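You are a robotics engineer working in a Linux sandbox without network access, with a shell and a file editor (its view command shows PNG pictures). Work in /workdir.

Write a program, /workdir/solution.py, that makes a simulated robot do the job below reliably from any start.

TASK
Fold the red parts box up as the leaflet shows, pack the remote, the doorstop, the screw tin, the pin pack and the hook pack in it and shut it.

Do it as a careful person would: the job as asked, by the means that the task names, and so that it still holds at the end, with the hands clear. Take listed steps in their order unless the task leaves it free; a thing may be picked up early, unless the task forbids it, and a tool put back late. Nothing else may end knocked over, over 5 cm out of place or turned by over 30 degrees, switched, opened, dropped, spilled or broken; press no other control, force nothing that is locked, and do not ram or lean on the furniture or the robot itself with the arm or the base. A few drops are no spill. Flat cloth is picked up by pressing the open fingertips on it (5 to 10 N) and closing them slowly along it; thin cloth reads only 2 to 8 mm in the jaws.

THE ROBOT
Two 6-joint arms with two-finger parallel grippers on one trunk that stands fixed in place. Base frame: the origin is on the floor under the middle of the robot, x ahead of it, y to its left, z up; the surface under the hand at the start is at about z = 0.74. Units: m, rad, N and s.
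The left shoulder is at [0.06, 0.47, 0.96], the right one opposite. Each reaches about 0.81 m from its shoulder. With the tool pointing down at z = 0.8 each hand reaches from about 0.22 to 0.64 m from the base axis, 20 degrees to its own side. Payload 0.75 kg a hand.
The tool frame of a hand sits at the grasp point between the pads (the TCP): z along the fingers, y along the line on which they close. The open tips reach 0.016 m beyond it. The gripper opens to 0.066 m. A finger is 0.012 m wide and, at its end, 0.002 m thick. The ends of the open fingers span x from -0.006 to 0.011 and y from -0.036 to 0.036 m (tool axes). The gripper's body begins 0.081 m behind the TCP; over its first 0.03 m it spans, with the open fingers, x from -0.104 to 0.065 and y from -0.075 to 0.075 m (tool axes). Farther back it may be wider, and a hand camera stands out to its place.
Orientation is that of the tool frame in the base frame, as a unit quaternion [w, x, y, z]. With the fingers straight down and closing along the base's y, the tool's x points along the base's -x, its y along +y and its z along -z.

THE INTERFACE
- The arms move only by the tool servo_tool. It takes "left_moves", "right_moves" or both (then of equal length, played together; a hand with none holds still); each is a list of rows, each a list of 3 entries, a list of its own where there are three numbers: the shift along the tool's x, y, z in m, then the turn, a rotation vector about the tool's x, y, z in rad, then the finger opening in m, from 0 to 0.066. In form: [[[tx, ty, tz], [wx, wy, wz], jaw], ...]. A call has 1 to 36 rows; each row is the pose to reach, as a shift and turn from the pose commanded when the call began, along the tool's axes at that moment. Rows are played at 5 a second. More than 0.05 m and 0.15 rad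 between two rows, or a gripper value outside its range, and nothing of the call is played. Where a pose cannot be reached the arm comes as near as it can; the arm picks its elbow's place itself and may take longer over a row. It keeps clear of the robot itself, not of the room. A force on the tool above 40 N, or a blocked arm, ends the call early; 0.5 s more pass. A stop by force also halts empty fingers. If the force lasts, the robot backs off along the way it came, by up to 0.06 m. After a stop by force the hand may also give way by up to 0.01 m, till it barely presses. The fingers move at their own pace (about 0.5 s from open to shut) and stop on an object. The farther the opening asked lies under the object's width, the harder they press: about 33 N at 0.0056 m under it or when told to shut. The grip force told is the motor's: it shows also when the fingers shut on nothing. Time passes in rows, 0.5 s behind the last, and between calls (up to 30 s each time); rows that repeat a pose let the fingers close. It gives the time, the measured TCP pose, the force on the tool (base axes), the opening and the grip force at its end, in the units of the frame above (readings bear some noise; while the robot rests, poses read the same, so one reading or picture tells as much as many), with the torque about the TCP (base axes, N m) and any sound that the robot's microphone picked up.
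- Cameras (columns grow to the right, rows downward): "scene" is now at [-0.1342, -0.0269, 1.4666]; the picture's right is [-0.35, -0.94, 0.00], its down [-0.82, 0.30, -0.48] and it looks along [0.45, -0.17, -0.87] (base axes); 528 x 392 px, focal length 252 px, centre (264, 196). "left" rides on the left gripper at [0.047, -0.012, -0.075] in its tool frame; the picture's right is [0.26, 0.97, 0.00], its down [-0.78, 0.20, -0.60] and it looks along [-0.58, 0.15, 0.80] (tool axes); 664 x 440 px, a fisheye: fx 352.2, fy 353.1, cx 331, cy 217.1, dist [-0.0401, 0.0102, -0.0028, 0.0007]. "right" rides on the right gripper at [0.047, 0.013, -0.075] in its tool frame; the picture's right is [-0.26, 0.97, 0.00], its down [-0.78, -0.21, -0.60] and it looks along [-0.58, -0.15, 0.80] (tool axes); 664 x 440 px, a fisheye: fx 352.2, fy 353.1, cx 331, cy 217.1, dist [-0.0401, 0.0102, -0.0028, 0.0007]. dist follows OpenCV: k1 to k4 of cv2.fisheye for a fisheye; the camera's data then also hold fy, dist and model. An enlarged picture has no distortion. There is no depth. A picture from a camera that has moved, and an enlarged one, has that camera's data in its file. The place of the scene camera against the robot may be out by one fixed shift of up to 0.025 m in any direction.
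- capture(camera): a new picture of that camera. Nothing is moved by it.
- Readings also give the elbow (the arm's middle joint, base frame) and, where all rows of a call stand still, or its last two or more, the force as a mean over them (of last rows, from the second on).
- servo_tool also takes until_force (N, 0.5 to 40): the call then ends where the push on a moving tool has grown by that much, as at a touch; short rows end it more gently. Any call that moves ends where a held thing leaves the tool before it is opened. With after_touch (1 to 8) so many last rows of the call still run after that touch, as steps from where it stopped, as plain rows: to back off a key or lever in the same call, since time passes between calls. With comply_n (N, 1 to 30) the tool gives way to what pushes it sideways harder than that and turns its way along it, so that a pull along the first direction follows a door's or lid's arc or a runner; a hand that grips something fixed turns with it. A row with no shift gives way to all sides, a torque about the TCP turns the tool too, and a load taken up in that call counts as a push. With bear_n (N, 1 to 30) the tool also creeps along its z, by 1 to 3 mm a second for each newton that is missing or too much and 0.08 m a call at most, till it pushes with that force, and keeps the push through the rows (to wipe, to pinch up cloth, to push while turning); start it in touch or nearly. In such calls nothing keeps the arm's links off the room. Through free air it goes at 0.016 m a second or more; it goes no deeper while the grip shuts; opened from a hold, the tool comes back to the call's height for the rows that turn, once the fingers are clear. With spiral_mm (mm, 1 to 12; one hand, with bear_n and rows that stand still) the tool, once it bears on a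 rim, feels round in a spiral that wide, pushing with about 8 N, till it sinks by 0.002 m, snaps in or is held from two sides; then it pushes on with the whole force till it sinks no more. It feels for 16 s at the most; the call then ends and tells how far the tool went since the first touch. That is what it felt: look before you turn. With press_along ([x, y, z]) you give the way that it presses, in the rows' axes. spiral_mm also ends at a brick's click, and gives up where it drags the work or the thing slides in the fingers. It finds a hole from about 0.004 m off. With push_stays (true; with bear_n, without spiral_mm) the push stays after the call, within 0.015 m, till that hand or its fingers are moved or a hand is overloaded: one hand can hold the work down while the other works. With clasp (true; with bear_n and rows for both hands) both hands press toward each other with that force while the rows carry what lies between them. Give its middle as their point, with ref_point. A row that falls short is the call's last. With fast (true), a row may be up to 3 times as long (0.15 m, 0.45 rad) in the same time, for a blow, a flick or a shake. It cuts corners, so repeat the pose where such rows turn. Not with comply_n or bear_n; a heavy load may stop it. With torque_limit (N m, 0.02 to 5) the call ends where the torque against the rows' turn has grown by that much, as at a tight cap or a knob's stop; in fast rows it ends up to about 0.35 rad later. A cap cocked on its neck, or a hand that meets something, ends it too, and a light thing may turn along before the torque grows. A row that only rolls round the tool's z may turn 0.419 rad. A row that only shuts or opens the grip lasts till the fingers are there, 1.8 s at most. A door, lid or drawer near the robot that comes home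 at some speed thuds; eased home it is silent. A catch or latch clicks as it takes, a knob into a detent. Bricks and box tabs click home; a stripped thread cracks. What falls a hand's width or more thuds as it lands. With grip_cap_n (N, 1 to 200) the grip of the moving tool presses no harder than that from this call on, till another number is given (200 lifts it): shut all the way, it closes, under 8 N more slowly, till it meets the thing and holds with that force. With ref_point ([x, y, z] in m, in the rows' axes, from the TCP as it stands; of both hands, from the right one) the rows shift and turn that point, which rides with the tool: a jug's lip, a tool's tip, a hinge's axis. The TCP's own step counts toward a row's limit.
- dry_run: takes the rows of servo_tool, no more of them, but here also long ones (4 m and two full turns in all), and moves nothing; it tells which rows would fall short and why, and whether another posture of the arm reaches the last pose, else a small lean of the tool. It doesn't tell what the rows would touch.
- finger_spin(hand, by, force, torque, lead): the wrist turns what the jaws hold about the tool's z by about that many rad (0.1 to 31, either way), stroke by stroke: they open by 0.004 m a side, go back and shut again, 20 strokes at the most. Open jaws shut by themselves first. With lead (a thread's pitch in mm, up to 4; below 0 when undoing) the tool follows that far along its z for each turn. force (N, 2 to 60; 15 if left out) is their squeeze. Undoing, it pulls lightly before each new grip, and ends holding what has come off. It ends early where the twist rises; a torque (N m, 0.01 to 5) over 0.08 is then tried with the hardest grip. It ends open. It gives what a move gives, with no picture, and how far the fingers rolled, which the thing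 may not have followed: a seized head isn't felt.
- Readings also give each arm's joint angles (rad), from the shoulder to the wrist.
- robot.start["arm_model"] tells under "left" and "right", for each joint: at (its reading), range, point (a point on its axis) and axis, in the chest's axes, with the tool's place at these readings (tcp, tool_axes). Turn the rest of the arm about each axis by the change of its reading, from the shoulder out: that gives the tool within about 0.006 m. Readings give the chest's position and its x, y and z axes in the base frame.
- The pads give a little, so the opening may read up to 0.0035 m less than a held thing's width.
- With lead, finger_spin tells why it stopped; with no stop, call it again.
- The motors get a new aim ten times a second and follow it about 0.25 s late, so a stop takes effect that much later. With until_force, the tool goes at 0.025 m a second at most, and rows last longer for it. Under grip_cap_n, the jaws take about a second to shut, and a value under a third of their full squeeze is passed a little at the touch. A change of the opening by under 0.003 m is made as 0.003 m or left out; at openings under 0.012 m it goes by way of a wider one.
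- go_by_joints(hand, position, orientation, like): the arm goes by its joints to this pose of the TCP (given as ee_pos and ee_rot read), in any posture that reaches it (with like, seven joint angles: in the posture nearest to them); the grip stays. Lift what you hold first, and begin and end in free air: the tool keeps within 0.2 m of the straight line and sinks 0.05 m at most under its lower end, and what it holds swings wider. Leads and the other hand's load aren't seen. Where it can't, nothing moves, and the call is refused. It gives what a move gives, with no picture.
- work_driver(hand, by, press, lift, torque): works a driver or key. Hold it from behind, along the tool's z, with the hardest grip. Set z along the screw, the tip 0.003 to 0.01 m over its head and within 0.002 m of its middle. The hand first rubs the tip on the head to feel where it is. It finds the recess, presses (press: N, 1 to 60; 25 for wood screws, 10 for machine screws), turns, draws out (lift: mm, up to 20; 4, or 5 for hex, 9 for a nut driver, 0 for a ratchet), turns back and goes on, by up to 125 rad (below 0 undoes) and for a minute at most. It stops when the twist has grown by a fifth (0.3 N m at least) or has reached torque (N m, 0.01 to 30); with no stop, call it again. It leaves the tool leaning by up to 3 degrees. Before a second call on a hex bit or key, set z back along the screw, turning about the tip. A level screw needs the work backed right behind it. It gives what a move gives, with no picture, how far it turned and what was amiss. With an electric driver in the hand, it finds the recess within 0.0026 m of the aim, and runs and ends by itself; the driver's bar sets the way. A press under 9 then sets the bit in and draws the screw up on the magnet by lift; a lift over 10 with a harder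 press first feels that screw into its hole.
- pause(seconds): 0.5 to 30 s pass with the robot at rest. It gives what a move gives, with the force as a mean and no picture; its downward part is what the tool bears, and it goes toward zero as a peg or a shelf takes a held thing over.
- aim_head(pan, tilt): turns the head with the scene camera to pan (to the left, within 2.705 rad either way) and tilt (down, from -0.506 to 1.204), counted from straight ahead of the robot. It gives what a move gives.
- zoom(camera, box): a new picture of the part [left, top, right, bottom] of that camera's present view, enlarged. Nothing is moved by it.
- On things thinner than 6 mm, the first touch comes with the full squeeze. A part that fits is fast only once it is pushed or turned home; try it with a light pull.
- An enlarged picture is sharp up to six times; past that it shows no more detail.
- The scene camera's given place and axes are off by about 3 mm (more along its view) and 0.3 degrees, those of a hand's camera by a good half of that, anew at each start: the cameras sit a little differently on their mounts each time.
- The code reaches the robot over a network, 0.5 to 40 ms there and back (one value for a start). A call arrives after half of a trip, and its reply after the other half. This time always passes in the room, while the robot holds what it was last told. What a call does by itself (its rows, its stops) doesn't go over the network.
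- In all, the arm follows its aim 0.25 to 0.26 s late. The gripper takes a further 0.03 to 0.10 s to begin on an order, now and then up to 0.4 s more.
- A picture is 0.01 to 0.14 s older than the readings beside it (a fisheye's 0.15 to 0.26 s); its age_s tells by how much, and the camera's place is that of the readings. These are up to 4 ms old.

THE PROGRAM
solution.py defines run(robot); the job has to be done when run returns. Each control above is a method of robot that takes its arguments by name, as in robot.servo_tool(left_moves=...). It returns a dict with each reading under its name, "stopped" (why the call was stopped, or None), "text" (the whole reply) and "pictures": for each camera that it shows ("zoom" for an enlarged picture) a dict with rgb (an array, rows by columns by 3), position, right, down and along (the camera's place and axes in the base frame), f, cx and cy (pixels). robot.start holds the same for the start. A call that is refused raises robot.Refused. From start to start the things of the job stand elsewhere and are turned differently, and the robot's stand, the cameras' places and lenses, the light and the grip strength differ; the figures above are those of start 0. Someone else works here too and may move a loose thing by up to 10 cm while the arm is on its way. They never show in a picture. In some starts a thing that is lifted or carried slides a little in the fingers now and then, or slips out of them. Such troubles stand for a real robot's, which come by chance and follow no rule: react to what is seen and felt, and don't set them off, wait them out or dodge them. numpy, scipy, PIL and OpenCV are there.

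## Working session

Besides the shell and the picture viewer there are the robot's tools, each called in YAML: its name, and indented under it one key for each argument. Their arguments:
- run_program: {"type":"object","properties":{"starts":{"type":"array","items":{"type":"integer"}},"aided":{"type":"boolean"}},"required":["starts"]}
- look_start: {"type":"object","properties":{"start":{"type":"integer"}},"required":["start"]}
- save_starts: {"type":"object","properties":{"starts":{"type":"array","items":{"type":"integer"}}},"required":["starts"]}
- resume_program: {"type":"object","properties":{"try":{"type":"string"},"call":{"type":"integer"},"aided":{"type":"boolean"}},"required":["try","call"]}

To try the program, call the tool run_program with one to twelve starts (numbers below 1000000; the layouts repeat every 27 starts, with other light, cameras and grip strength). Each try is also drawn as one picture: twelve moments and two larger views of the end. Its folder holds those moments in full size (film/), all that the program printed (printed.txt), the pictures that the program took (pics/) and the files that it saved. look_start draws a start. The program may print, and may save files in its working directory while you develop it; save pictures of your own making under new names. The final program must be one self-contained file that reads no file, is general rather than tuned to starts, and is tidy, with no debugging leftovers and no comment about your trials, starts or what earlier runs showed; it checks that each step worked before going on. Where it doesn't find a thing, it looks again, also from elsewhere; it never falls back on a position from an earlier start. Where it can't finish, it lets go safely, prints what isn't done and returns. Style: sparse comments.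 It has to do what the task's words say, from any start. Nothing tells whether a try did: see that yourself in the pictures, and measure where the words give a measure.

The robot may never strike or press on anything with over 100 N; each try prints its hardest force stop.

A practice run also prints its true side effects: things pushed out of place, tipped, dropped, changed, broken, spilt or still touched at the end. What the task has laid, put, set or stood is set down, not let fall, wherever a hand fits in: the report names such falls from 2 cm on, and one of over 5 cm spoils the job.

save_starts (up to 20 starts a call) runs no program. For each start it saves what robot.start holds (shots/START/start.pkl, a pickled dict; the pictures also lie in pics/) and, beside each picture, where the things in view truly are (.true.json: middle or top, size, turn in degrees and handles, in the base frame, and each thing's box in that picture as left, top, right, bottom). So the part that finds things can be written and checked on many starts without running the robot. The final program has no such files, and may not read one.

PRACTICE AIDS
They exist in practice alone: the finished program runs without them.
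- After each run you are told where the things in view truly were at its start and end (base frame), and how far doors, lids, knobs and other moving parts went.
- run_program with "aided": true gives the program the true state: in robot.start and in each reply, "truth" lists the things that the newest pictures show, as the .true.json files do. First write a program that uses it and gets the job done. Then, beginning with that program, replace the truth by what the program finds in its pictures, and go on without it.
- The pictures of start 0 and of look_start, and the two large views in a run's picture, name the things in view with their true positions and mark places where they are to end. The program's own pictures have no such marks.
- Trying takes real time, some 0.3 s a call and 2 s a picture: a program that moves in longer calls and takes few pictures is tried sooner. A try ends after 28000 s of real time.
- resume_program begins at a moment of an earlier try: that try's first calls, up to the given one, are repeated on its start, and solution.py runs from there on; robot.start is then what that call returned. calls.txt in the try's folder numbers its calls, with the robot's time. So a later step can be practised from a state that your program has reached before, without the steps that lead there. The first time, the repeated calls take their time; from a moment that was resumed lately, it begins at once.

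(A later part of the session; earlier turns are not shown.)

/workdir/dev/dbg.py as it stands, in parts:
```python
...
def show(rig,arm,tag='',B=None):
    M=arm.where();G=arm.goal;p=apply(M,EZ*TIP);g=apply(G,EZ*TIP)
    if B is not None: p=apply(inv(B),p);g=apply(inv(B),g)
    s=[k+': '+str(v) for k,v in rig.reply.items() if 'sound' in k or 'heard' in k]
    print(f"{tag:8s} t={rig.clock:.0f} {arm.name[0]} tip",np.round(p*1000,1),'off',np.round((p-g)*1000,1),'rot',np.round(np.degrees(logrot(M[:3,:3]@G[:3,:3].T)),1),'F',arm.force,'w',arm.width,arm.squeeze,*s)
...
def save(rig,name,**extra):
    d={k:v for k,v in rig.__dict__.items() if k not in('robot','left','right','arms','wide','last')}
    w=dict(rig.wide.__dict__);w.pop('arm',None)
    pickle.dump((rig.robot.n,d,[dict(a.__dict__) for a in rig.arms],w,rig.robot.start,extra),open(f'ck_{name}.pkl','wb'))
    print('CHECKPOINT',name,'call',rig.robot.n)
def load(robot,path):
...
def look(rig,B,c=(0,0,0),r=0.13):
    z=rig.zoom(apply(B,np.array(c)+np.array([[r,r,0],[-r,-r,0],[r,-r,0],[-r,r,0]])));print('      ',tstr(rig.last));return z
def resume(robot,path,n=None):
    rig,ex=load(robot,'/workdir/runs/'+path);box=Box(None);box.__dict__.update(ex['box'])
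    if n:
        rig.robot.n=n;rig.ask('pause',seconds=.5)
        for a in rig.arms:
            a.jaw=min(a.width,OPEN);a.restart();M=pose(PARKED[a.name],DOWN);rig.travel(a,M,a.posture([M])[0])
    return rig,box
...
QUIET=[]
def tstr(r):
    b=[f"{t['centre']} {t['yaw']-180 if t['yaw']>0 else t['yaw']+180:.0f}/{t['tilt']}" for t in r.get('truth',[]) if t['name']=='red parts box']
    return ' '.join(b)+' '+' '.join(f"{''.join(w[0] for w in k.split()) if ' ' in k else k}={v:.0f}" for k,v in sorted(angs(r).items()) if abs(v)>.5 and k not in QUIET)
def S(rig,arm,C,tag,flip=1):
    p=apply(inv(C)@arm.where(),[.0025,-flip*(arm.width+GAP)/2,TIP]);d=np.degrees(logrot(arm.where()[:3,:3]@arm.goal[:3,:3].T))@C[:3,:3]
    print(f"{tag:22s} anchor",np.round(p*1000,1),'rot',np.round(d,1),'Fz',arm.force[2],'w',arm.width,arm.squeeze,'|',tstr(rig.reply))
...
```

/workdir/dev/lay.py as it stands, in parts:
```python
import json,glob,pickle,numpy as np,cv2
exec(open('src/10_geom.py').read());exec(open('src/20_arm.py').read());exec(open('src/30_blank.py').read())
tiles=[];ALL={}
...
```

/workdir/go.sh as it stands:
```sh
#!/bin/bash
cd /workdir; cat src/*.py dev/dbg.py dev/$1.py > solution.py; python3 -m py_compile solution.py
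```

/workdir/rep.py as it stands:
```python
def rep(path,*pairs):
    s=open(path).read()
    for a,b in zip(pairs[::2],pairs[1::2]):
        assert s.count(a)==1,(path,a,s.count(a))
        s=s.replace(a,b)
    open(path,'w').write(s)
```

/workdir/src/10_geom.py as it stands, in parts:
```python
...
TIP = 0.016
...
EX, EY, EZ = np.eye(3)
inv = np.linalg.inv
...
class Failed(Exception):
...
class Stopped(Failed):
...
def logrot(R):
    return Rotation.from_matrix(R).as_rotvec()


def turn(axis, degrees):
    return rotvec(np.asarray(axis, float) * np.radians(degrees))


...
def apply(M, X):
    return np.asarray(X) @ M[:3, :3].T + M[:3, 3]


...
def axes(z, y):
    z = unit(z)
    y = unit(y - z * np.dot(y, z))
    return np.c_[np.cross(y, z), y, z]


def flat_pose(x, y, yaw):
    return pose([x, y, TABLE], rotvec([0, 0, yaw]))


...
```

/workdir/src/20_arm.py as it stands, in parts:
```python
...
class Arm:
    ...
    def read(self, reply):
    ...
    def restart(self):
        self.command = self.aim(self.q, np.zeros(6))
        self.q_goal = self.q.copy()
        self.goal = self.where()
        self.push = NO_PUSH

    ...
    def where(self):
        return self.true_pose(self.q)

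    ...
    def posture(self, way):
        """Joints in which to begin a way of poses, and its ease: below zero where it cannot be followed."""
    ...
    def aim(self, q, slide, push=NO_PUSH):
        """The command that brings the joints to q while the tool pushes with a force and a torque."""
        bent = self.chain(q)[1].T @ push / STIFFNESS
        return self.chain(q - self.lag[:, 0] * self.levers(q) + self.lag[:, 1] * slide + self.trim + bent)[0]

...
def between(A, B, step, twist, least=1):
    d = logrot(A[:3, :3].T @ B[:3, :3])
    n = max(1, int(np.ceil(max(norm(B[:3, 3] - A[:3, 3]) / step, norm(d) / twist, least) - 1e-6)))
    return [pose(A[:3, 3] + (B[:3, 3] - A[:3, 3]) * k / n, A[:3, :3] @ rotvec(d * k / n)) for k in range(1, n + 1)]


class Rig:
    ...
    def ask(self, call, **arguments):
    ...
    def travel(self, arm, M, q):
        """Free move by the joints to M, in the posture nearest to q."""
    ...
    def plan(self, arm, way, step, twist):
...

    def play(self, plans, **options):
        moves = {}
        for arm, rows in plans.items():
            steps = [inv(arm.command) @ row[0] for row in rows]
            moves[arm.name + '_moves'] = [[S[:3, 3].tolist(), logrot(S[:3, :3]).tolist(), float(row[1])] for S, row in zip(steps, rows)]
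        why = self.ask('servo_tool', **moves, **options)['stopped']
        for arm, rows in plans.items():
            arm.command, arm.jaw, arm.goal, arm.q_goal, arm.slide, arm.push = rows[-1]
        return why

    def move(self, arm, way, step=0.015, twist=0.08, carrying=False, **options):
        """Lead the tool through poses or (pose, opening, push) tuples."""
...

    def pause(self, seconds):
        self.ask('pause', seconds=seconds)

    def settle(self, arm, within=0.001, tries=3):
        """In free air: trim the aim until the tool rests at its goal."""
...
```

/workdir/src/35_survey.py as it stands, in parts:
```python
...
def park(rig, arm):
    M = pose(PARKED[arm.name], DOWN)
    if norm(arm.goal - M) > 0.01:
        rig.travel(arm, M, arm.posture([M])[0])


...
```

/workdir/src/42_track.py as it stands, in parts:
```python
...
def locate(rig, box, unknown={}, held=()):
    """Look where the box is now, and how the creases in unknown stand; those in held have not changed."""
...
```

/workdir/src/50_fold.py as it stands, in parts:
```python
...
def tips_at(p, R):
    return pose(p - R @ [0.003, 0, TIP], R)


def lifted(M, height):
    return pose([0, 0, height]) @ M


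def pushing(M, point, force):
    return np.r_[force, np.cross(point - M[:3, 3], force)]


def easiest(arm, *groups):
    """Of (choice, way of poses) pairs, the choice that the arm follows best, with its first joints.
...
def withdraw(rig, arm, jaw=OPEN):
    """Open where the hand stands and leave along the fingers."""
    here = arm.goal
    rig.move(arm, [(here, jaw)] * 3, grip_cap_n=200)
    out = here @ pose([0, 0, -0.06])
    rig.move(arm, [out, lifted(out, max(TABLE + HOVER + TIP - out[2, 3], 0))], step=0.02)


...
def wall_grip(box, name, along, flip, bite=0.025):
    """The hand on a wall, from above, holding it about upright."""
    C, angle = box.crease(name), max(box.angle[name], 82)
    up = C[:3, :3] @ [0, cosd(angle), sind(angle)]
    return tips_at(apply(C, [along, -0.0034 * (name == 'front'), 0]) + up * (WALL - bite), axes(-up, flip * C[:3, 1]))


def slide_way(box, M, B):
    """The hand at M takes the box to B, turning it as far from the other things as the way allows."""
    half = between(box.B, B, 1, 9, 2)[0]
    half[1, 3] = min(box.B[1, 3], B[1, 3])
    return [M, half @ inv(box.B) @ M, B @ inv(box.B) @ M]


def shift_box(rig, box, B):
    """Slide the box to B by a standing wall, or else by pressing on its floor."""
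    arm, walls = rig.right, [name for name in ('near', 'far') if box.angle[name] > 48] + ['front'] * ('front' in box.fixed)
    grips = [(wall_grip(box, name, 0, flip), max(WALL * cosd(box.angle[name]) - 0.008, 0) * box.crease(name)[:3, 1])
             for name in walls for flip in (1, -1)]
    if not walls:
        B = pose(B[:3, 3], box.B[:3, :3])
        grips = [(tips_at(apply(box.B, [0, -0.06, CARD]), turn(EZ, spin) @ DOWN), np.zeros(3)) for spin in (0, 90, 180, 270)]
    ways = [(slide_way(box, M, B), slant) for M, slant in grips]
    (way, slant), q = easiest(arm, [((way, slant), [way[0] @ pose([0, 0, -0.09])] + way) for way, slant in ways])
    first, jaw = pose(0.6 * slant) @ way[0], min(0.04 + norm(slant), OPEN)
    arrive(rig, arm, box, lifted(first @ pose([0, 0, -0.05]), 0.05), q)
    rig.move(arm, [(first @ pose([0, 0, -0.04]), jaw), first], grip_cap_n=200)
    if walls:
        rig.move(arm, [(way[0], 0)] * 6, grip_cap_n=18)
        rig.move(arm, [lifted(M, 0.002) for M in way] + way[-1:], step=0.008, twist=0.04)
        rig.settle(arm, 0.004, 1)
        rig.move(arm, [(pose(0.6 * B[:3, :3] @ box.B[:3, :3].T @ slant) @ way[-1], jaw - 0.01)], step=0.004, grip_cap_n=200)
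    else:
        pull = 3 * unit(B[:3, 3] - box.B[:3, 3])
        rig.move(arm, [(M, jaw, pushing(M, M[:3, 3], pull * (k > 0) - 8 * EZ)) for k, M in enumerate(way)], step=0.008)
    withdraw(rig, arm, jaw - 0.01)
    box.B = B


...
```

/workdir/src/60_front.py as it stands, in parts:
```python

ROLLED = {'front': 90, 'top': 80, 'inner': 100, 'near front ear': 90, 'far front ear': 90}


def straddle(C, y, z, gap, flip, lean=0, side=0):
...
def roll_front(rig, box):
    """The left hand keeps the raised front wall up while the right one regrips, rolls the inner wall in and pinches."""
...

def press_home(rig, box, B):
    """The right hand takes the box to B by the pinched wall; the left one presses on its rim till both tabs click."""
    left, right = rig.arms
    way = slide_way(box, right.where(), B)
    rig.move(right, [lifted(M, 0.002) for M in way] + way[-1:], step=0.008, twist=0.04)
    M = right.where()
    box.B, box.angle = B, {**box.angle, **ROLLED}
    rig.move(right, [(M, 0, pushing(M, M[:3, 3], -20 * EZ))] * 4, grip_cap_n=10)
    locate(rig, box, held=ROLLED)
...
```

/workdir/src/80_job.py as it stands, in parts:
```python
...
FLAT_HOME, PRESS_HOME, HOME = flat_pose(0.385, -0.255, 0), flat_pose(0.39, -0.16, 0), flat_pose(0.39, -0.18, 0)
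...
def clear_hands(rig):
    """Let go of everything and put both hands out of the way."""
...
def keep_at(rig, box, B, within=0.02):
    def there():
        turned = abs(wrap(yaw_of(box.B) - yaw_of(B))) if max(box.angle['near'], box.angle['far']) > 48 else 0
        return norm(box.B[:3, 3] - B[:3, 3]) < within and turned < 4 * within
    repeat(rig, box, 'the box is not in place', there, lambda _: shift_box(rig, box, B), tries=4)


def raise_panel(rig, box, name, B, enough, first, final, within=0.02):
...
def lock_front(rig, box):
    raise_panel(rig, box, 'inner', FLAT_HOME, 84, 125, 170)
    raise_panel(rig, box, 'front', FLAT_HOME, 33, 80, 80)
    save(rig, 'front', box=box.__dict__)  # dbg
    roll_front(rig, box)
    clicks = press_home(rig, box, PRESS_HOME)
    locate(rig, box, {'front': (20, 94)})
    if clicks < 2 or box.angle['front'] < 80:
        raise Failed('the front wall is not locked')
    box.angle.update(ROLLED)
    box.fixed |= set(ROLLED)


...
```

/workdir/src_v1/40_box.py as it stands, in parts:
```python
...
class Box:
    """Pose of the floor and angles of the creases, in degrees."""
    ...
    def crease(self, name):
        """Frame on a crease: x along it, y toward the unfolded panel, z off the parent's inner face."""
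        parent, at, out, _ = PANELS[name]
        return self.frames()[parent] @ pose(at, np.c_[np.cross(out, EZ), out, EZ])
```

```bash
cd /workdir; for s in 2:365:368 6:405:408 7:364:367; do IFS=: read a b c <<< $s; awk -v b=$b -v c=$c '$1>=b && $1<=c' runs/070_start$a/trace.txt | sed -E 's/ (far|fbe|ffe|nbe|nfe|near)=[0-9]+//g' | cut -c1-190; done; grep -h -A14 "STEP the inner is not up [234]" runs/070_start0/printed.txt | sed -E 's/ (far|fbe|ffe|nbe|nfe|near)=[0-9]+//g' | cut -c1-190 | head -40
cat > dev/e36.py <<'EOF'
def run(robot):
    rig,box=resume(robot,'070_start0/ck_fold_ears.pkl')
    QUIET.extend(['near front ear','far front ear','near back ear','far back ear','near','far'])
    raise_panel(rig, box, 'inner', FLAT_HOME, 72, 125, 135)
    raise_panel(rig, box, 'front', FLAT_HOME, 33, 80, 80)
    save(rig, 'front', box=box.__dict__)
    roll_front(rig,box)
    print(press_home(rig, box, PRESS_HOME))
    locate(rig, box, {'front': (20, 94)})
EOF
./go.sh e36
```

```text
365 t=647 servo r n=5 p=[ 438. -186.  810.] z=[ 0.01  0.03 -1.  ] w=0.0661 0.1 F=[1.2, 2.2, 3.4] | [0.389, -0.279, 0.741] 3/0 front=90 inner=102 top=5
366 t=649 servo r n=7 p=[ 438. -196.  803.] z=[ 0.02  0.04 -1.  ] w=0.0353 0.0 F=[-0.3, 3.0, 13.6] | [0.389, -0.278, 0.741] 3/0 front=90 inner=108 top=8
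367 t=653 servo l n=15 p=[268. -11. 948.] z=[ 0.3  -0.67 -0.68] w=0.0502 0.1 F=[3.4, -10.4, -2.8] | [0.389, -0.278, 0.741] 3/0 front=90 inner=111 top=9
368 t=660 servo r n=28 p=[ 447. -180.  786.] z=[ 0.05  0.06 -1.  ] w=0.0106 25.6 F=[-2.4, -2.1, 15.7] | [0.395, -0.271, 0.741] 2/0 front=90 inner=124 top=48
405 t=725 servo r n=19 p=[445. -66. 783.] z=[-0.05  0.09 -1.  ] w=0.0083 15.5 F=[-13.4, -13.5, 2.3] | [0.394, -0.149, 0.742] 1/0 front=90 inner=120 top=59
406 t=727 servo r n=6 p=[444. -67. 774.] z=[-0.05  0.08 -1.  ] w=0.0089 10.1 F=[6.3, 6.5, 13.2] | [0.394, -0.149, 0.741] 1/0 front=90 inner=120 top=60
408 t=731 go_by l n=0 p=[312.  44. 893.] z=[ 0.26 -0.01 -0.97] w=0.0495 0.0 F=[-3.6, 9.7, -0.3] | [0.393, -0.149, 0.741] 1/0 front=90 inner=120 top=60
364 t=659 servo r n=7 p=[ 434. -199.  800.] z=[-0.03  0.06 -1.  ] w=0.0339 0.4 F=[1.7, 3.0, 7.0] | [0.386, -0.278, 0.741] 3/0 front=90 inner=118 top=6
365 t=662 servo l n=15 p=[261. -15. 939.] z=[ 0.29 -0.65 -0.7 ] w=0.0499 0.0 F=[3.2, -11.9, -2.9] | [0.384, -0.276, 0.741] 1/0 front=90 inner=119 top=6
366 t=669 servo r n=28 p=[ 444. -182.  788.] z=[-0.01  0.07 -1.  ] w=0.0082 28.6 F=[-5.2, -4.4, 18.9] | [0.393, -0.271, 0.741] 2/0 front=91 inner=124 top=54
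367 t=673 servo r n=21 p=[454. -64. 790.] z=[-0.02  0.07 -1.  ] w=0.0082 27.2 F=[-12.6, -12.7, 2.1] | [0.403, -0.15, 0.742] 0/0 front=90 inner=121 top=59
STEP the inner is not up 2 t=515
flip 1 0
   locate 0.97 [ 0.376 -0.246] 1.6  | T [0.385, -0.252, 0.742] 1/0 inner=16 top=2
touch                  anchor [  0.5 -13.    2.1] rot [-0.3  0.3  0.6] Fz 25.7 w 0.066 0.1 | [0.385, -0.252, 0.742] 1/0 inner=16 top=2
pinch -1.0 18 0.0590   anchor [  0.1 -13.6   2.3] rot [-0.   0.1  0.5] Fz 12.9 w 0.0595 8.8 | [0.385, -0.252, 0.742] 1/0 inner=16 top=2
want 66/36/0.0511      anchor [  0.6 -14.1   2.3] rot [ 0.1 -0.3  0.4] Fz 22.7 w 0.0534 8.6 | [0.385, -0.252, 0.742] 1/0 inner=54 top=10
pinch -1.0 27 0.0552   anchor [  0.4 -14.2   2.4] rot [-0.2  0.1 -0.2] Fz 14.2 w 0.0551 5.7 | [0.385, -0.253, 0.741] 1/0 inner=25 top=3
want 76/36/0.0454      anchor [  0.6 -15.1   2.7] rot [-0.   0.1 -0.1] Fz 22.9 w 0.0466 7.4 | [0.385, -0.253, 0.741] 1/0 inner=68 top=7
pinch -1.0 33 0.0518   anchor [  0.7 -15.2   2.2] rot [-0.6  0.3  0.1] Fz 17.8 w 0.0479 4.8 | [0.385, -0.254, 0.741] 1/0 inner=37 top=3
   pry stopped: the edge sticks
   locate 0.95 [ 0.376 -0.253] 1.8 inner=35 | T [0.385, -0.26, 0.742] 1/0
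STEP the inner is not up 3 t=546
flip 1 0
   locate 0.97 [ 0.376 -0.253] 1.8  | T [0.385, -0.26, 0.742] 1/0 inner=32 top=3
touch                  anchor [  1.1 -18.4   2. ] rot [-0.4  0.1 -0.7] Fz 27.4 w 0.0656 0.1 | [0.385, -0.26, 0.741] 1/0 inner=32 top=3
pinch -1.0 35 0.0538   anchor [  1.2 -18.9   2.1] rot [-0.3 -0.1 -0.6] Fz 18.1 w 0.0513 4.7 | [0.385, -0.26, 0.742] 1/0 inner=40 top=4
want 89/36/0.0387      anchor [  1.4 -18.9   2.2] rot [-0.8 -0.  -0.1] Fz 27.1 w 0.0306 0.0 | [0.385, -0.26, 0.742] 1/0 inner=90 top=14
pinch -1.0 40 0.0509   anchor [  1.9 -19.    2.3] rot [-0.5  0.1 -0.7] Fz 21.9 w 0.0459 3.5 | [0.385, -0.26, 0.742] 1/0 inner=48 top=3
STOP 323 servo_tool stopped in row 18 (right hand): the held thing left the tool; the commanded pose is now the measured one
want 125/40/0.0113     anchor [  2.6 -17.    2.5] rot [-0.  -0.  -0.3] Fz 25.6 w 0.0099 0.6 | [0.385, -0.26, 0.742] 1/0 inner=134 top=5
left                   anchor [ -0.9 -17.7 115.3] rot [-1.  -0.4  0.1] Fz -5.5 w 0.0507 0.0 | [0.385, -0.265, 0.742] 1/0 inner=72 top=3
   locate 0.93 [ 0.376 -0.259] 1.8 inner=76 | T [0.385, -0.265, 0.742] 1/0
STEP the inner is not up 4 t=578
flip 1 0
   locate 0.95 [ 0.376 -0.259] 1.8  | T [0.385, -0.265, 0.742] 1/0 inner=72 top=3
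touch                  anchor [ -2.5 -48.9   2.2] rot [ 0.   0.5 -0.2] Fz 23.5 w 0.0656 0.1 | [0.385, -0.265, 0.742] 1/0 inner=72 top=3
want 165/21/0.0176     anchor [ -2.3 -50.9   2.3] rot [-0.1  0.5 -0.6] Fz 17.6 w 0.0184 0.0 | [0.385, -0.266, 0.742] 2/0 inner=155 top=15
left                   anchor [  0.4 -46.2 122.5] rot [0.2 0.1 0.1] Fz -6.3 w 0.0646 0.0 | [0.386, -0.267, 0.742] 1/0 inner=91 top=4
   locate 0.94 [ 0.377 -0.262] 2.0 inner=95 | T [0.386, -0.267, 0.742] 1/0
STEP the front is not up 0 t=604
flip 1 0
   locate 0.96 [ 0.377 -0.262] 2.0  | T [0.386, -0.267, 0.742] 1/0 inner=91 top=4
touch                  anchor [-1.  -5.6  1.9] rot [0.  0.2 0.3] Fz 26.0 w 0.0643 0.0 | [0.386, -0.27, 0.741] 2/0 inner=91 top=4
pinch -2.5 0 0.0648    anchor [-1.  -5.5  2. ] rot [ 0.  -0.2  0.3] Fz 24.4 w 0.0636 9.4 | [0.386, -0.27, 0.742] 1/0 inner=91 top=4
want 42/36/0.0609      anchor [-2.5 -3.3  2.7] rot [-0.3 -0.2  0.2] Fz 21.1 w 0.0578 10.4 | [0.386, -0.273, 0.741] 2/0 front=38 inner=98 top=6
pinch -1.0 14 0.0601   anchor [-2.2 -4.4  2. ] rot [-0.   0.2 -0.4] Fz 16.8 w 0.0558 5.7 | [0.385, -0.274, 0.742] 2/0 front=14 inner=91 top=4
want 54/36/0.0568      anchor [-2.2 -5.8  2.1] rot [-0.8  0.1 -0.6] Fz 33.9 w 0.0551 8.0 | [0.385, -0.274, 0.741] 2/0 front=50 inner=91 top=5
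```

resume_program:
  try: "070_start0"
  call: 273
  aided: true

```text
start 0: the program crashed; ended at 674 s after 107 calls; force stops 0; side effects: none; picture: runs/072_start0/film.png
truly, at the start (base frame, m): red parts box middle [0.371, -0.194, 0.741], turned 179.0 degrees; remote middle [0.322, 0.057, 0.749], turned 100.0 degrees; red parts box inside top [0.371, -0.196, 0.743], turned 179.0 degrees; doorstop middle [0.388, 0.147, 0.751], turned 12.0 degrees; screw tin middle [0.625, 0.1, 0.75], turned -81.0 degrees; pin pack middle [0.607, -0.073, 0.75], turned 15.0 degrees; hook pack middle [0.515, 0.073, 0.75], turned 151.0 degrees; top hub middle [0.33, 0.24, 0.756], turned 90.0 degrees; new brake middle [0.44, 0.24, 0.756], turned 90.0 degrees; red parts box inner wall middle [0.372, -0.017, 0.741], turned to -0.0 degrees (shut 90.0, open 0.0); narrow film roll middle [0.54, 0.24, 0.79], turned 90.0 degrees; red parts box wall top middle [0.372, -0.046, 0.741], turned to -0.0 degrees (shut 90.0, open 0.0); tension knob middle [0.33, 0.33, 0.752], turned 90.0 degrees; red parts box right side middle [0.242, -0.193, 0.741], turned to 0.0 degrees (shut 90.0, open 0.0); red parts box front wall middle [0.372, -0.076, 0.741], turned to -0.0 degrees (shut 90.0, open 0.0); red parts box right front ear middle [0.244, -0.076, 0.741], turned to -0.0 degrees (shut 90.0, open 0.0)
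truly, at the end (base frame, m): red parts box middle [0.394, -0.321, 0.742], turned -179.0 degrees; remote middle [0.322, 0.057, 0.749], turned 100.0 degrees; red parts box inside top [0.394, -0.322, 0.743], turned -179.0 degrees; doorstop middle [0.388, 0.147, 0.751], turned 12.0 degrees; screw tin middle [0.625, 0.1, 0.75], turned -81.0 degrees; pin pack middle [0.607, -0.073, 0.75], turned 15.0 degrees; hook pack middle [0.515, 0.073, 0.75], turned 151.0 degrees; worn brake middle [0.33, 0.425, 0.756], turned 90.0 degrees; red parts box right lid wing middle [0.28, -0.557, 0.742], turned to 0.1 degrees (shut 90.0, open 0.0); tension knob middle [0.33, 0.33, 0.752], turned 90.0 degrees; red parts box lid flap middle [0.4, -0.66, 0.742], turned to 0.1 degrees (shut 90.0, open 0.0); red parts box lid middle [0.398, -0.552, 0.741], turned to 0.0 degrees (shut 90.0, open 0.0); red parts box right back ear middle [0.319, -0.41, 0.772], turned to 89.7 degrees (shut 90.0, open 0.0); top hub middle [0.33, 0.24, 0.756], turned 90.0 degrees; red parts box back wall middle [0.396, -0.439, 0.741], turned to 0.0 degrees (shut 90.0, open 0.0); film dispenser stand middle [0.455, 0.375, 0.817], turned -90.0 degrees
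truly, parts that move: red parts box inner wall turns from 90 (shut) to 0 (open) degrees: -0 at the start, -0 to 136.2 on the way, 38.5 at the end; red parts box wall top turns from 90 (shut) to 0 (open) degrees: -0 at the start, -5.4 to 14 on the way, 1.3 at the end; red parts box right side turns from 90 (shut) to 0 (open) degrees: 0 at the start, 0 to 141.4 on the way, 81.8 at the end; red parts box front wall turns from 90 (shut) to 0 (open) degrees: -0 at the start, -3.3 to 0.4 on the way, -0 at the end; red parts box right front ear turns from 90 (shut) to 0 (open) degrees: -0 at the start, -14.1 to 155 on the way, 88.6 at the end; red parts box back wall turns from 90 (shut) to 0 (open) degrees: -0 at the start, -0.9 to 0.2 on the way, 0 at the end; red parts box right back ear turns from 90 (shut) to 0 (open) degrees: 0 at the start, -14.1 to 156 on the way, 89.7 at the end; red parts box lid flap turns from 90 (shut) to 0 (open) degrees: 0 at the start, 0 to 0.1 on the way, 0.1 at the end
 rot [0.  0.2 0. ] Fz 25.7 w 0.0649 0.1 | [0.386, -0.3, 0.741] 2/0 inner=63 top=-1
pinch -2.5 0 0.0645    anchor [ 0.3 -5.3  1.9] rot [-0.1  0.1 -0. ] Fz 26.9 w 0.0585 8.4 | [0.386, -0.299, 0.742] 2/0 inner=63
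want 40/36/0.0585      anchor [ 0.5 -2.2  2.2] rot [-0.6 -0.1 -0.2] Fz 21.9 w 0.0503 0.1 | [0.386, -0.299, 0.742] 2/0 inner=94 top=2
   pry stopped: the edge slipped
   locate 0.81 [ 0.378 -0.293] 2.5 front=14 inner=81 near=79 nfe=88 nbe=91 far=80 ffe=85 fbe=88 | T [0.387, -0.298, 0.742] 2/0 
STEP the front is not up 1 t=626
STEP the box is not in place 0 t=626
   locate 0.81 [ 0.378 -0.293] 2.5  | T [0.387, -0.298, 0.742] 2/0 inner=79 top=1
   locate 0.79 [ 0.385 -0.254] 0.3 front=14 inner=80 near=79 nfe=90 nbe=89 far=80 ffe=86 fbe=87 | T [0.394, -0.26, 0.742] 0/0 
flip 1 0
   locate 0.83 [ 0.385 -0.254] 0.3  | T [0.394, -0.26, 0.742] 0/0 inner=79 top=1
touch                  anchor [ 0.6 -7.1  2.6] rot [0.4 0.2 0.2] Fz 27.2 w 0.066 0.0 | [0.394, -0.311, 0.742] 0/0 inner=4 top=-4
pinch -1.0 14 0.0634   anchor [ 0.7 -5.8  2.5] rot [0.5 0.  0.2] Fz 21.3 w 0.0646 5.5 | [0.394, -0.311, 0.742] 0/0 inner=3 top=-3
want 56/36/0.0588      anchor [-0.1 -8.5  2.4] rot [-1.  -0.  -0.1] Fz 21.6 w 0.0483 0.0 | [0.393, -0.313, 0.742] 0/0 inner=25
pinch -1.0 22 0.0601   anchor [-0.3 -9.3  2.1] rot [ 0.4 -0.  -1.6] Fz 15.1 w 0.0649 9.3 | [0.393, -0.314, 0.742] 0/0 inner=2
want 64/36/0.0546      anchor [  0.3 -10.7   2.1] rot [ 0.   0.6 -1.5] Fz 35.9 w 0.0598 6.4 | [0.394, -0.315, 0.742] 1/0 inner=48
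pinch -1.0 26 0.0579   anchor [ 0.3 -9.3  1.8] rot [-0.6  0.4 -1.1] Fz 19.6 w 0.0466 3.0 | [0.394, -0.316, 0.742] 1/0 inner=43 top=1
   pry stopped: the edge sticks
   locate 0.82 [ 0.386 -0.315] 1.4 front=94 inner=79 near=79 nfe=89 nbe=91 far=80 ffe=85 fbe=88 | T [0.394, -0.321, 0.742] 1/0 
CHECKPOINT front call 380
Traceback (most recent call last):
  File "solution.py", line 1965, in run
    roll_front(rig,box)
    ~~~~~~~~~~^^^^^^^^^
  File "solution.py", line 1306, in roll_front
    (above, over, down), q = easiest(left, [(way, way) for way in ways])
                             ~~~~~~~^^^^^^^^^^^^^^^^^^^^^^^^^^^^^^^^^^^^
  File "solution.py", line 1104, in easiest
    raise Stopped('a place is out of reach')
<run_path>.Stopped: a place is out of reach
```

```bash
cd /workdir; cat > dev/e37.py <<'EOF'
def run(robot):
    rig,ex=load(robot,'/workdir/runs/071_start0/ck_press.pkl');box=Box(None);box.__dict__.update(ex['box'])
    M,down,p,C=ex['M'],ex['down'],ex['p'],ex['C']
    QUIET.extend(['near front ear','far front ear','near back ear','far back ear','near','far'])
    left,right=rig.arms
    rig.move(right, [(M, 0.013)] * 3)
    rig.move(right, [(M, 0)] * 6, grip_cap_n=10)
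    show(rig, right, 'light', C);print(tstr(rig.reply))
    rig.move(right, [(M, 0, pushing(M, M[:3, 3], -22 * EZ))] * 4)
    show(rig, right, 'push', C);print(tstr(rig.reply))
    try:
      for force in (22, 26, 29, 32, 34, 36):
        rig.move(left, [(down, 0.003, pushing(down, p, -force * EZ))] * 5)
        show(rig, left, f'{force}', C);show(rig, right, f'{force}', C);print(tstr(rig.reply))
        if rig.clicks: break
    except Stopped: print(tstr(rig.reply))
    look(rig,box.B,(0,.09,.04),.06)
EOF
./go.sh e37
```

```text
(no output)
```

resume_program:
  try: "071_start0"
  call: 403
  aided: true

```text
start 0: the program ran to its end; ended at 741 s after 7 calls; force stops 1, the hardest at 40 N; side effects: parts box front is still touched; parts box inner is still touched; picture: runs/073_start0/film.png
truly, at the start (base frame, m): red parts box middle [0.371, -0.194, 0.741], turned 179.0 degrees; remote middle [0.322, 0.057, 0.749], turned 100.0 degrees; red parts box inside top [0.371, -0.196, 0.743], turned 179.0 degrees; doorstop middle [0.388, 0.147, 0.751], turned 12.0 degrees; screw tin middle [0.625, 0.1, 0.75], turned -81.0 degrees; pin pack middle [0.607, -0.073, 0.75], turned 15.0 degrees; hook pack middle [0.515, 0.073, 0.75], turned 151.0 degrees; top hub middle [0.33, 0.24, 0.756], turned 90.0 degrees; new brake middle [0.44, 0.24, 0.756], turned 90.0 degrees; red parts box inner wall middle [0.372, -0.017, 0.741], turned to -0.0 degrees (shut 90.0, open 0.0); narrow film roll middle [0.54, 0.24, 0.79], turned 90.0 degrees; red parts box wall top middle [0.372, -0.046, 0.741], turned to -0.0 degrees (shut 90.0, open 0.0); tension knob middle [0.33, 0.33, 0.752], turned 90.0 degrees; red parts box right side middle [0.242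, -0.193, 0.741], turned to 0.0 degrees (shut 90.0, open 0.0); red parts box front wall middle [0.372, -0.076, 0.741], turned to -0.0 degrees (shut 90.0, open 0.0); red parts box right front ear middle [0.244, -0.076, 0.741], turned to -0.0 degrees (shut 90.0, open 0.0)
truly, at the end (base frame, m): red parts box middle [0.411, -0.161, 0.742], turned 180.0 degrees; remote middle [0.322, 0.057, 0.749], turned 100.0 degrees; red parts box inside top [0.411, -0.163, 0.743], turned 180.0 degrees; doorstop middle [0.388, 0.147, 0.751], turned 12.0 degrees; screw tin middle [0.625, 0.1, 0.75], turned -81.0 degrees; pin pack middle [0.607, -0.073, 0.75], turned 15.0 degrees; hook pack middle [0.515, 0.073, 0.75], turned 151.0 degrees; red parts box right front ear middle [0.338, -0.073, 0.769], turned to 90.0 degrees (shut 90.0, open 0.0); red parts box wall top middle [0.411, -0.073, 0.796], turned to 61.8 degrees (shut 90.0, open 0.0); red parts box inner wall middle [0.411, -0.076, 0.772], turned to 117.8 degrees (shut 90.0, open 0.0); red parts box front wall middle [0.411, -0.07, 0.768], turned to 90.4 degrees (shut 90.0, open 0.0); red parts box left side middle [0.513, -0.162, 0.768], turned to 88.0 degrees (shut 90.0, open 0.0); red parts box right side middle [0.308, -0.161, 0.768], turned to 88.0 degrees (shut 90.0, open 0.0); red parts box left back ear middle [0.483, -0.251, 0.769], turned to 88.3 degrees (shut 90.0, open 0.0); red parts box right back ear middle [0.337, -0.249, 0.769], turned to 89.5 degrees (shut 90.0, open 0.0); red parts box back wall middle [0.41, -0.28, 0.741], turned to -0.0 degrees (shut 90.0, open 0.0)
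truly, parts that move: red parts box inner wall turns from 90 (shut) to 0 (open) degrees: -0 at the start, -0 to 124.4 on the way, 117.8 at the end; red parts box wall top turns from 90 (shut) to 0 (open) degrees: -0 at the start, -0 to 61.8 on the way, 61.8 at the end; red parts box right side turns from 90 (shut) to 0 (open) degrees: 0 at the start, 0 to 88 on the way, 88 at the end; red parts box front wall turns from 90 (shut) to 0 (open) degrees: -0 at the start, -0 to 91.3 on the way, 90.4 at the end; red parts box right front ear turns from 90 (shut) to 0 (open) degrees: -0 at the start, -0 to 97.3 on the way, 90 at the end; red parts box lid flap turns from 90 (shut) to 0 (open) degrees: 0 at the start, 0 to 0 on the way, 0 at the end; red parts box right lid wing turns from 90 (shut) to 0 (open) degrees: 0.1 at the start, 0.1 to 0.1 on the way, 0.1 at the end; red parts box lid turns from 90 (shut) to 0 (open) degrees: 0 at the start, 0 to 0 on the way, 0 at the end
light    t=734 r tip [52.7 -0.9 31.2] off [ 0.2 -0.2  0. ] rot [-0.2  0.   0.3] F [-0.8 -2.2  0.1] w 0.0082 20.2
[0.411, -0.161, 0.742] 0/0 front=90 inner=120 top=60
push     t=736 r tip [52.8 -0.8 30.7] off [ 0.3 -0.2 -0.5] rot [-0.1  0.1  0.2] F [-2.5 -1.8 15.4] w 0.0082 20.5
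[0.411, -0.161, 0.741] 0/0 front=90 inner=119 top=60
22       t=738 l tip [-80.3  -1.2  57.5] off [-0.3  1.8 -0.4] rot [0.2 0.1 0.3] F [ 1.1 -3.9 24.7] w 0.002 0.0
22       t=738 r tip [52.8 -0.8 30.6] off [ 0.3 -0.2 -0.6] rot [-0.1  0.1  0.2] F [-1.5 -3.  15.5] w 0.0082 20.4
[0.411, -0.161, 0.742] 0/0 front=90 inner=119 top=60
26       t=740 l tip [-80.4  -1.2  57.3] off [-0.4  1.8 -0.6] rot [0.3 0.  0.3] F [  4.7 -10.1  29.5] w 0.002 0.1
26       t=740 r tip [52.8 -0.8 30.5] off [ 0.3 -0.1 -0.6] rot [-0.1  0.1  0.2] F [-1.5 -2.3 14. ] w 0.0082 20.5
[0.411, -0.161, 0.742] 0/0 front=90 inner=119 top=61
STOP 409 servo_tool stopped in row 4 (left hand): the force on the tool passed its limit at 40 N (the readings are from after the stop); the commanded pose is now the measured one
[0.411, -0.161, 0.742] 0/0 front=90 inner=118 top=62
       [0.411, -0.161, 0.742] 0/0 front=90 inner=118 top=62
```

```bash
cd /workdir; cat > dev/e37.py <<'EOF'
def run(robot):
    rig,ex=load(robot,'/workdir/runs/071_start0/ck_press.pkl');box=Box(None);box.__dict__.update(ex['box'])
    M,down,p,C=ex['M'],ex['down'],ex['p'],ex['C']
    QUIET.extend(['near front ear','far front ear','near back ear','far back ear','near','far'])
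    left,right=rig.arms
    rig.move(right, [(M, 0.014)] * 3)
    rig.move(right, [(M, 0.0098)] * 4)
    show(rig, right, 'light', C);print(tstr(rig.reply))
    try:
      for force in (20, 24, 27):
        rig.move(left, [(down, 0.003, pushing(down, p, -force * EZ))] * 5)
        show(rig, left, f'{force}', C);show(rig, right, f'{force}', C);print(tstr(rig.reply))
        if rig.clicks: break
      look(rig,box.B,(0,.09,.04),.06)
      rig.move(right, [(M, 0.014)] * 3)
      show(rig, right, 'open', C);print(tstr(rig.reply))
      rig.move(right, [(M, 0.02)] * 3)
      show(rig, right, 'open', C);print(tstr(rig.reply))
      rig.move(right, [lifted(M,0.045)])
      show(rig, right, 'up', C);print(tstr(rig.reply))
      look(rig,box.B,(0,.09,.04),.06)
      p2=apply(C,[0.07,-0.006,0.058])
      ways=[[tips_at(p2+EZ*h, C[:3,:3]@turn(EX,t)@axes(-EZ,s*EX)) for h in (0.03,-0.02,0)] for s in (1,-1) for t in (10,)]
      way,q=easiest(right,[(w,w) for w in ways])
      rig.travel(right,way[0],q)
      rig.move(right,[(way[0],0.003)]*2+[lifted(way[2],0.006)]*2,grip_cap_n=200)
      rig.settle(right)
      for force in (8, 15, 20, 25):
        rig.move(right, [(way[2], 0.003, pushing(way[2], p2, -force * EZ))] * 5)
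        show(rig, left, f'{force}', C);show(rig, right, f'{force}', C);print(tstr(rig.reply))
        if rig.clicks: break
    except Stopped as why: print(why,tstr(rig.reply))
    look(rig,box.B,(0,.09,.04),.06)
EOF
./go.sh e37
```

```text
(no output)
```

resume_program:
  try: "071_start0"
  call: 403
  aided: true

```text
start 0: the program ran to its end; ended at 750 s after 17 calls; force stops 0; side effects: parts box roll is still touched; parts box inner is still touched; picture: runs/074_start0/film.png
truly, at the start (base frame, m): red parts box middle [0.371, -0.194, 0.741], turned 179.0 degrees; remote middle [0.322, 0.057, 0.749], turned 100.0 degrees; red parts box inside top [0.371, -0.196, 0.743], turned 179.0 degrees; doorstop middle [0.388, 0.147, 0.751], turned 12.0 degrees; screw tin middle [0.625, 0.1, 0.75], turned -81.0 degrees; pin pack middle [0.607, -0.073, 0.75], turned 15.0 degrees; hook pack middle [0.515, 0.073, 0.75], turned 151.0 degrees; top hub middle [0.33, 0.24, 0.756], turned 90.0 degrees; new brake middle [0.44, 0.24, 0.756], turned 90.0 degrees; red parts box inner wall middle [0.372, -0.017, 0.741], turned to -0.0 degrees (shut 90.0, open 0.0); narrow film roll middle [0.54, 0.24, 0.79], turned 90.0 degrees; red parts box wall top middle [0.372, -0.046, 0.741], turned to -0.0 degrees (shut 90.0, open 0.0); tension knob middle [0.33, 0.33, 0.752], turned 90.0 degrees; red parts box right side middle [0.242, -0.193, 0.741], turned to 0.0 degrees (shut 90.0, open 0.0); red parts box front wall middle [0.372, -0.076, 0.741], turned to -0.0 degrees (shut 90.0, open 0.0); red parts box right front ear middle [0.244, -0.076, 0.741], turned to -0.0 degrees (shut 90.0, open 0.0)
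truly, at the end (base frame, m): red parts box middle [0.411, -0.16, 0.742], turned 180.0 degrees; remote middle [0.322, 0.057, 0.749], turned 100.0 degrees; red parts box inside top [0.411, -0.162, 0.743], turned 180.0 degrees; doorstop middle [0.388, 0.147, 0.751], turned 12.0 degrees; screw tin middle [0.625, 0.1, 0.75], turned -81.0 degrees; pin pack middle [0.607, -0.073, 0.75], turned 15.0 degrees; hook pack middle [0.515, 0.073, 0.75], turned 151.0 degrees; red parts box left front ear middle [0.484, -0.072, 0.769], turned to 89.7 degrees (shut 90.0, open 0.0); red parts box right front ear middle [0.338, -0.071, 0.769], turned to 89.7 degrees (shut 90.0, open 0.0); red parts box wall top middle [0.411, -0.071, 0.795], turned to 84.0 degrees (shut 90.0, open 0.0); red parts box inner wall middle [0.411, -0.075, 0.769], turned to 96.5 degrees (shut 90.0, open 0.0); red parts box front wall middle [0.411, -0.068, 0.768], turned to 89.6 degrees (shut 90.0, open 0.0); red parts box left side middle [0.513, -0.161, 0.769], turned to 88.9 degrees (shut 90.0, open 0.0); red parts box right side middle [0.309, -0.159, 0.769], turned to 88.9 degrees (shut 90.0, open 0.0); red parts box left back ear middle [0.483, -0.25, 0.769], turned to 88.3 degrees (shut 90.0, open 0.0); red parts box right back ear middle [0.337, -0.248, 0.769], turned to 89.5 degrees (shut 90.0, open 0.0)
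truly, parts that move: red parts box inner wall turns from 90 (shut) to 0 (open) degrees: -0 at the start, -0 to 120.7 on the way, 96.5 at the end; red parts box wall top turns from 90 (shut) to 0 (open) degrees: -0 at the start, -0 to 84 on the way, 84 at the end; red parts box right side turns from 90 (shut) to 0 (open) degrees: 0 at the start, 0 to 88.9 on the way, 88.9 at the end; red parts box front wall turns from 90 (shut) to 0 (open) degrees: -0 at the start, -0 to 90.5 on the way, 89.6 at the end; red parts box right front ear turns from 90 (shut) to 0 (open) degrees: -0 at the start, -0 to 90 on the way, 89.7 at the end; red parts box left side turns from 90 (shut) to 0 (open) degrees: 87.9 at the start, 87.9 to 88.9 on the way, 88.9 at the end; red parts box left back ear turns from 90 (shut) to 0 (open) degrees: 88.3 at the start, 88.3 to 88.3 on the way, 88.3 at the end; red parts box right back ear turns from 90 (shut) to 0 (open) degrees: 89.5 at the start, 89.5 to 89.5 on the way, 89.5 at the end
light    t=734 r tip [52.8 -1.3 31. ] off [ 0.4 -0.6 -0.1] rot [-0.2  0.   0.2] F [-1.1 -2.3 -3. ] w 0.0099 1.1
[0.411, -0.161, 0.742] 0/0 front=90 inner=118 top=60
20       t=735 l tip [-80.3  -1.   57.6] off [-0.3  2.  -0.3] rot [0.3 0.2 0.3] F [-0.8  2.1 22.9] w 0.002 0.1
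20       t=735 r tip [52.9 -1.1 31.3] off [ 0.4 -0.4  0.1] rot [-0.2  0.   0.1] F [-3.3 -4.  -2.7] w 0.0099 0.8
[0.411, -0.161, 0.742] 0/0 front=90 inner=117 top=61
24       t=737 l tip [-80.6   0.   57.4] off [-0.6  3.  -0.5] rot [0.6 0.2 0.3] F [-5.1 13.5 25.2] w 0.002 0.0
24       t=737 r tip [52.9 -0.4 31.8] off [0.4 0.3 0.7] rot [-0.2 -0.1  0.2] F [-2.7 -3.8  0.6] w 0.0099 1.8
[0.411, -0.161, 0.742] 0/1 back=-1 front=90 inner=115 top=63
27       t=738 l tip [-80.6  -1.   56.4] off [-0.6  2.  -1.5] rot [0.4 0.2 0.3] F [  4.5 -12.7  27.9] w 0.002 0.1
27       t=738 r tip [52.9 -0.1 32.2] off [0.5 0.5 1. ] rot [-0.2 -0.1  0.3] F [-1.4 -3.  -3. ] w 0.0095 1.6
[0.411, -0.161, 0.742] 0/0 front=90 inner=107 top=73
       [0.411, -0.161, 0.742] 0/0 front=90 inner=107 top=73
open     t=740 r tip [52.4  0.8 32.3] off [-0.1  1.5  1.2] rot [0.1 0.  0.1] F [ 3.   3.2 -1.9] w 0.0136 0.1
[0.411, -0.161, 0.742] 0/0 front=90 inner=101 top=78
NOTE 411 heard: click, click ['heard']
open     t=741 r tip [52.6  1.1 32. ] off [0.2 1.8 0.9] rot [ 0.2 -0.1  0.1] F [ 2.7  3.4 -3.2] w 0.0197 0.0 heard: click, click
[0.411, -0.16, 0.742] 0/0 front=90 inner=99 top=80
up       t=742 r tip [52.3 -0.1 74.5] off [-0.2  0.6 -1.6] rot [-0.1  0.1  0.1] F [ 1.2  0.6 -6.5] w 0.0197 0.1
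[0.411, -0.16, 0.742] 0/0 front=90 inner=99 top=80
       [0.411, -0.16, 0.742] 0/0 front=90 inner=99 top=80
8        t=750 l tip [-80.9  -0.3  55.3] off [-0.9  2.7 -2.6] rot [0.5 0.2 0.3] F [ 2.1 -6.6 27.4] w 0.002 0.0
8        t=750 r tip [ 68.8 -12.6  52.8] off [-1.2 -3.6 -4.7] rot [-0.6  0.4 -0.1] F [-2.2 -1.7  8.2] w 0.0031 0.1
[0.411, -0.16, 0.742] 0/0 front=90 inner=96 top=84
       [0.411, -0.16, 0.742] 0/0 front=90 inner=96 top=84
```

```bash
cd /workdir; python3 - <<'EOF'
from rep import rep
s=open('src/60_front.py').read()
i=s.index('def press_home')
s=s[:i]+'''def onto_rim(rig, arm, C, x, sides):
    """Bring shut fingertips over the rim of the rolled wall; returns the way there."""
    p = apply(C, [x, -0.006, 0.058])
    back = [0, 0.1, 0.08] if arm is rig.left else 0.03 * EZ
    ways = [[tips_at(p + step, C[:3, :3] @ turn(EX, -tilt) @ turn(EY, side) @ axes(-EZ, flip * EX))
             for step in (back, 0.025 * EZ, -0.04 * EZ, 0 * EZ)] for side in sides for tilt in range(2, 13, 2) for flip in (-1, 1)]
    away, above, _, down = way = next((way for way in ways if arm.posture(way)[1] > 0.05), ways[-1])
    rig.travel(arm, away, arm.posture(way)[0])
    rig.move(arm, [(above, 0.003)] + [lifted(down, 0.006)] * 3, grip_cap_n=200)
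    rig.settle(arm)
    return away, above, down


def press_home(rig, box, B):
    """The right hand takes the box to B and holds the rolled wall loosely; the left one presses on its rim till both tabs click."""
    left, right = rig.arms
    way = slide_way(box, right.where(), B)
    rig.move(right, [lifted(M, 0.002) for M in way] + way[-1:], step=0.008, twist=0.04)
    M, before = right.where(), rig.clicks
    box.B, box.angle = B, {**box.angle, **ROLLED}
    rig.move(right, [M] * 2)
    locate(rig, box, held=ROLLED)
    C = box.crease('front')

    def press(arm, down, forces):
        for force in forces:
            if rig.clicks < before + 2:
                rig.move(arm, [(down, 0.003, pushing(down, apply(down, [0.003, 0, TIP]), -force * EZ))] * 5)
                show(rig, arm, f'{force}', C);print(tstr(rig.reply))  # dbg

    away, above, down = onto_rim(rig, left, C, -0.08, [-15])
    for most, both in ((27, False), (31, False), (27, True)):
        with contextlib.suppress(Stopped):
            press(left, down, [14])
            rig.move(right, [(M, 0.014)] * 3 + [(M, 0.0098)] * 4)
            press(left, down, [20, 24, most])
            rig.move(right, [(M, 0.014)] * 3 + [(M, 0.02)] * 4)
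            show(rig, right, 'open', C);print(tstr(rig.reply))  # dbg
            if both and rig.clicks < before + 2:
                rig.move(right, [lifted(M, 0.05)])
                press(right, onto_rim(rig, right, C, 0.07, [0])[2], [10, 17, 24, 28])
        if rig.clicks >= before + 2:
            break
    rig.move(left, [above, away], step=0.025)
    park(rig, left)
    withdraw(rig, right, 0.03)
    return rig.clicks - before
'''
open('src/60_front.py','w').write(s)
rep('src/50_fold.py',"""if box.angle[name] > 48] + ['front'] * ('front' in box.fixed)""","""if box.angle[name] > 48]""",
"apply(C, [along, -0.0034 * (name == 'front'), 0])","apply(C, [along, 0, 0])")
s=open('src/20_arm.py').read()
i=s.index('    def play(self');j=s.index('    def pause(')
s=s[:i]+'''    def play(self, plans, carrying=False, **options):
        """Send the planned rows. Card that slides out of the fingers stops a call; the rest is then sent again."""
        while any(plans.values()):
            moves = {}
            for arm, rows in plans.items():
                steps = [(inv(arm.command) @ row[0], row[1]) for row in rows[:36]]
                moves[arm.name + '_moves'] = [[S[:3, 3].tolist(), logrot(S[:3, :3]).tolist(), float(jaw)] for S, jaw in steps]
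                arm.command, arm.jaw, arm.goal, arm.q_goal, arm.slide, arm.push = rows[:36][-1]
            why = self.ask('servo_tool', **moves, **options)['stopped']
            if not why:
                plans = {arm: rows[36:] for arm, rows in plans.items()}
            elif carrying or 'left the tool' not in why:
                for arm in plans:
                    arm.restart()
                raise Stopped(why)
            else:
                k = int(re.search(r'row (\\d+)', why).group(1)) - 1
                for arm in plans:
                    arm.command = arm.aim(arm.q, np.zeros(6))
                n = max(len(between(arm.command, rows[k][0], 0.015, 0.08)) for arm, rows in plans.items())
                plans = {arm: [(M, *rows[k][1:]) for M in between(arm.command, rows[k][0], 1, 1, n)] + rows[k + 1:]
                         for arm, rows in plans.items()}

    def move(self, arm, way, step=0.015, twist=0.08, **options):
        """Lead the tool through poses or (pose, opening, push) tuples."""
        self.play({arm: self.plan(arm, way, step, twist)}, **options)

    def move_both(self, left_way, right_way):
        """Lead both tools through ways of equal length, one row a step."""
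        self.play({arm: self.plan(arm, way, 1, 1) for arm, way in zip(self.arms, (left_way, right_way))})

'''+s[j:]
open('src/20_arm.py','w').write(s)
rep('src/80_job.py','''    roll_front(rig, box)
    clicks = press_home(rig, box, PRESS_HOME)
    locate(rig, box, {'front': (20, 94)})
    if clicks < 2 or box.angle['front'] < 80:
        raise Failed('the front wall is not locked')
    box.angle.update(ROLLED)
    box.fixed |= set(ROLLED)
''','''    for attempt in range(4):
        try:
            if attempt:
                keep_at(rig, box, FLAT_HOME)
            roll_front(rig, box)
            clicks = press_home(rig, box, PRESS_HOME)
        except Stopped as why:
            print('   stopped:', why)  # dbg
            clear_hands(rig)
            clicks = 0
        locate(rig, box, {'front': (20, 94)})
        if clicks >= 2 and box.angle['front'] > 80:
            box.angle.update(ROLLED)
            box.fixed |= set(ROLLED)
            return
        if box.angle['top'] > 20:
            box.angle.update(SPRUNG)
            locate(rig, box, {'front': (20, 94)})
    raise Failed('the front wall is not locked')
''')
rep('src/60_front.py',"'far front ear': 90}\n","'far front ear': 90}\nSPRUNG = {'top': 36, 'inner': 80}\n")
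EOF
grep -n "move_both" -B3 -A3 src/70_lid.py | head -20; tail -5 runs/070_start0/calls.txt; cat > dev/e38.py <<'EOF'
def run(robot):
    rig,box=resume(robot,'070_start0/ck_front.pkl',433)
    QUIET.extend(['near front ear','far front ear','near back ear','far back ear','near','far'])
    box.B=flat_pose(0.408,-0.143,0);box.angle.update(SPRUNG)
    locate(rig, box, {'front': (20, 94)})
    keep_at(rig, box, FLAT_HOME)
    print(box.angle)
    roll_front(rig,box)
    print(press_home(rig, box, PRESS_HOME))
    locate(rig, box, {'front': (20, 94)})
EOF
./go.sh e38
```

```text
87-
88-    def bear(start, end):
89-        stages = [*np.linspace(start, end, 4)[1:], end]
90:        rig.move_both([on_flap(*stage) for stage in stages],
91-                      [(behind, 0.05, pushing(behind, backing, stage[2] * ahead)) for stage in stages])
92-        return (left.where() - left.goal - right.where() + right.goal)[:3, 3] @ ahead
93-
429 770.6 s go_by_joints
430 772.1 s servo_tool
431 773.7 s servo_tool
432 773.7 s zoom
433 776.4 s go_by_joints
```

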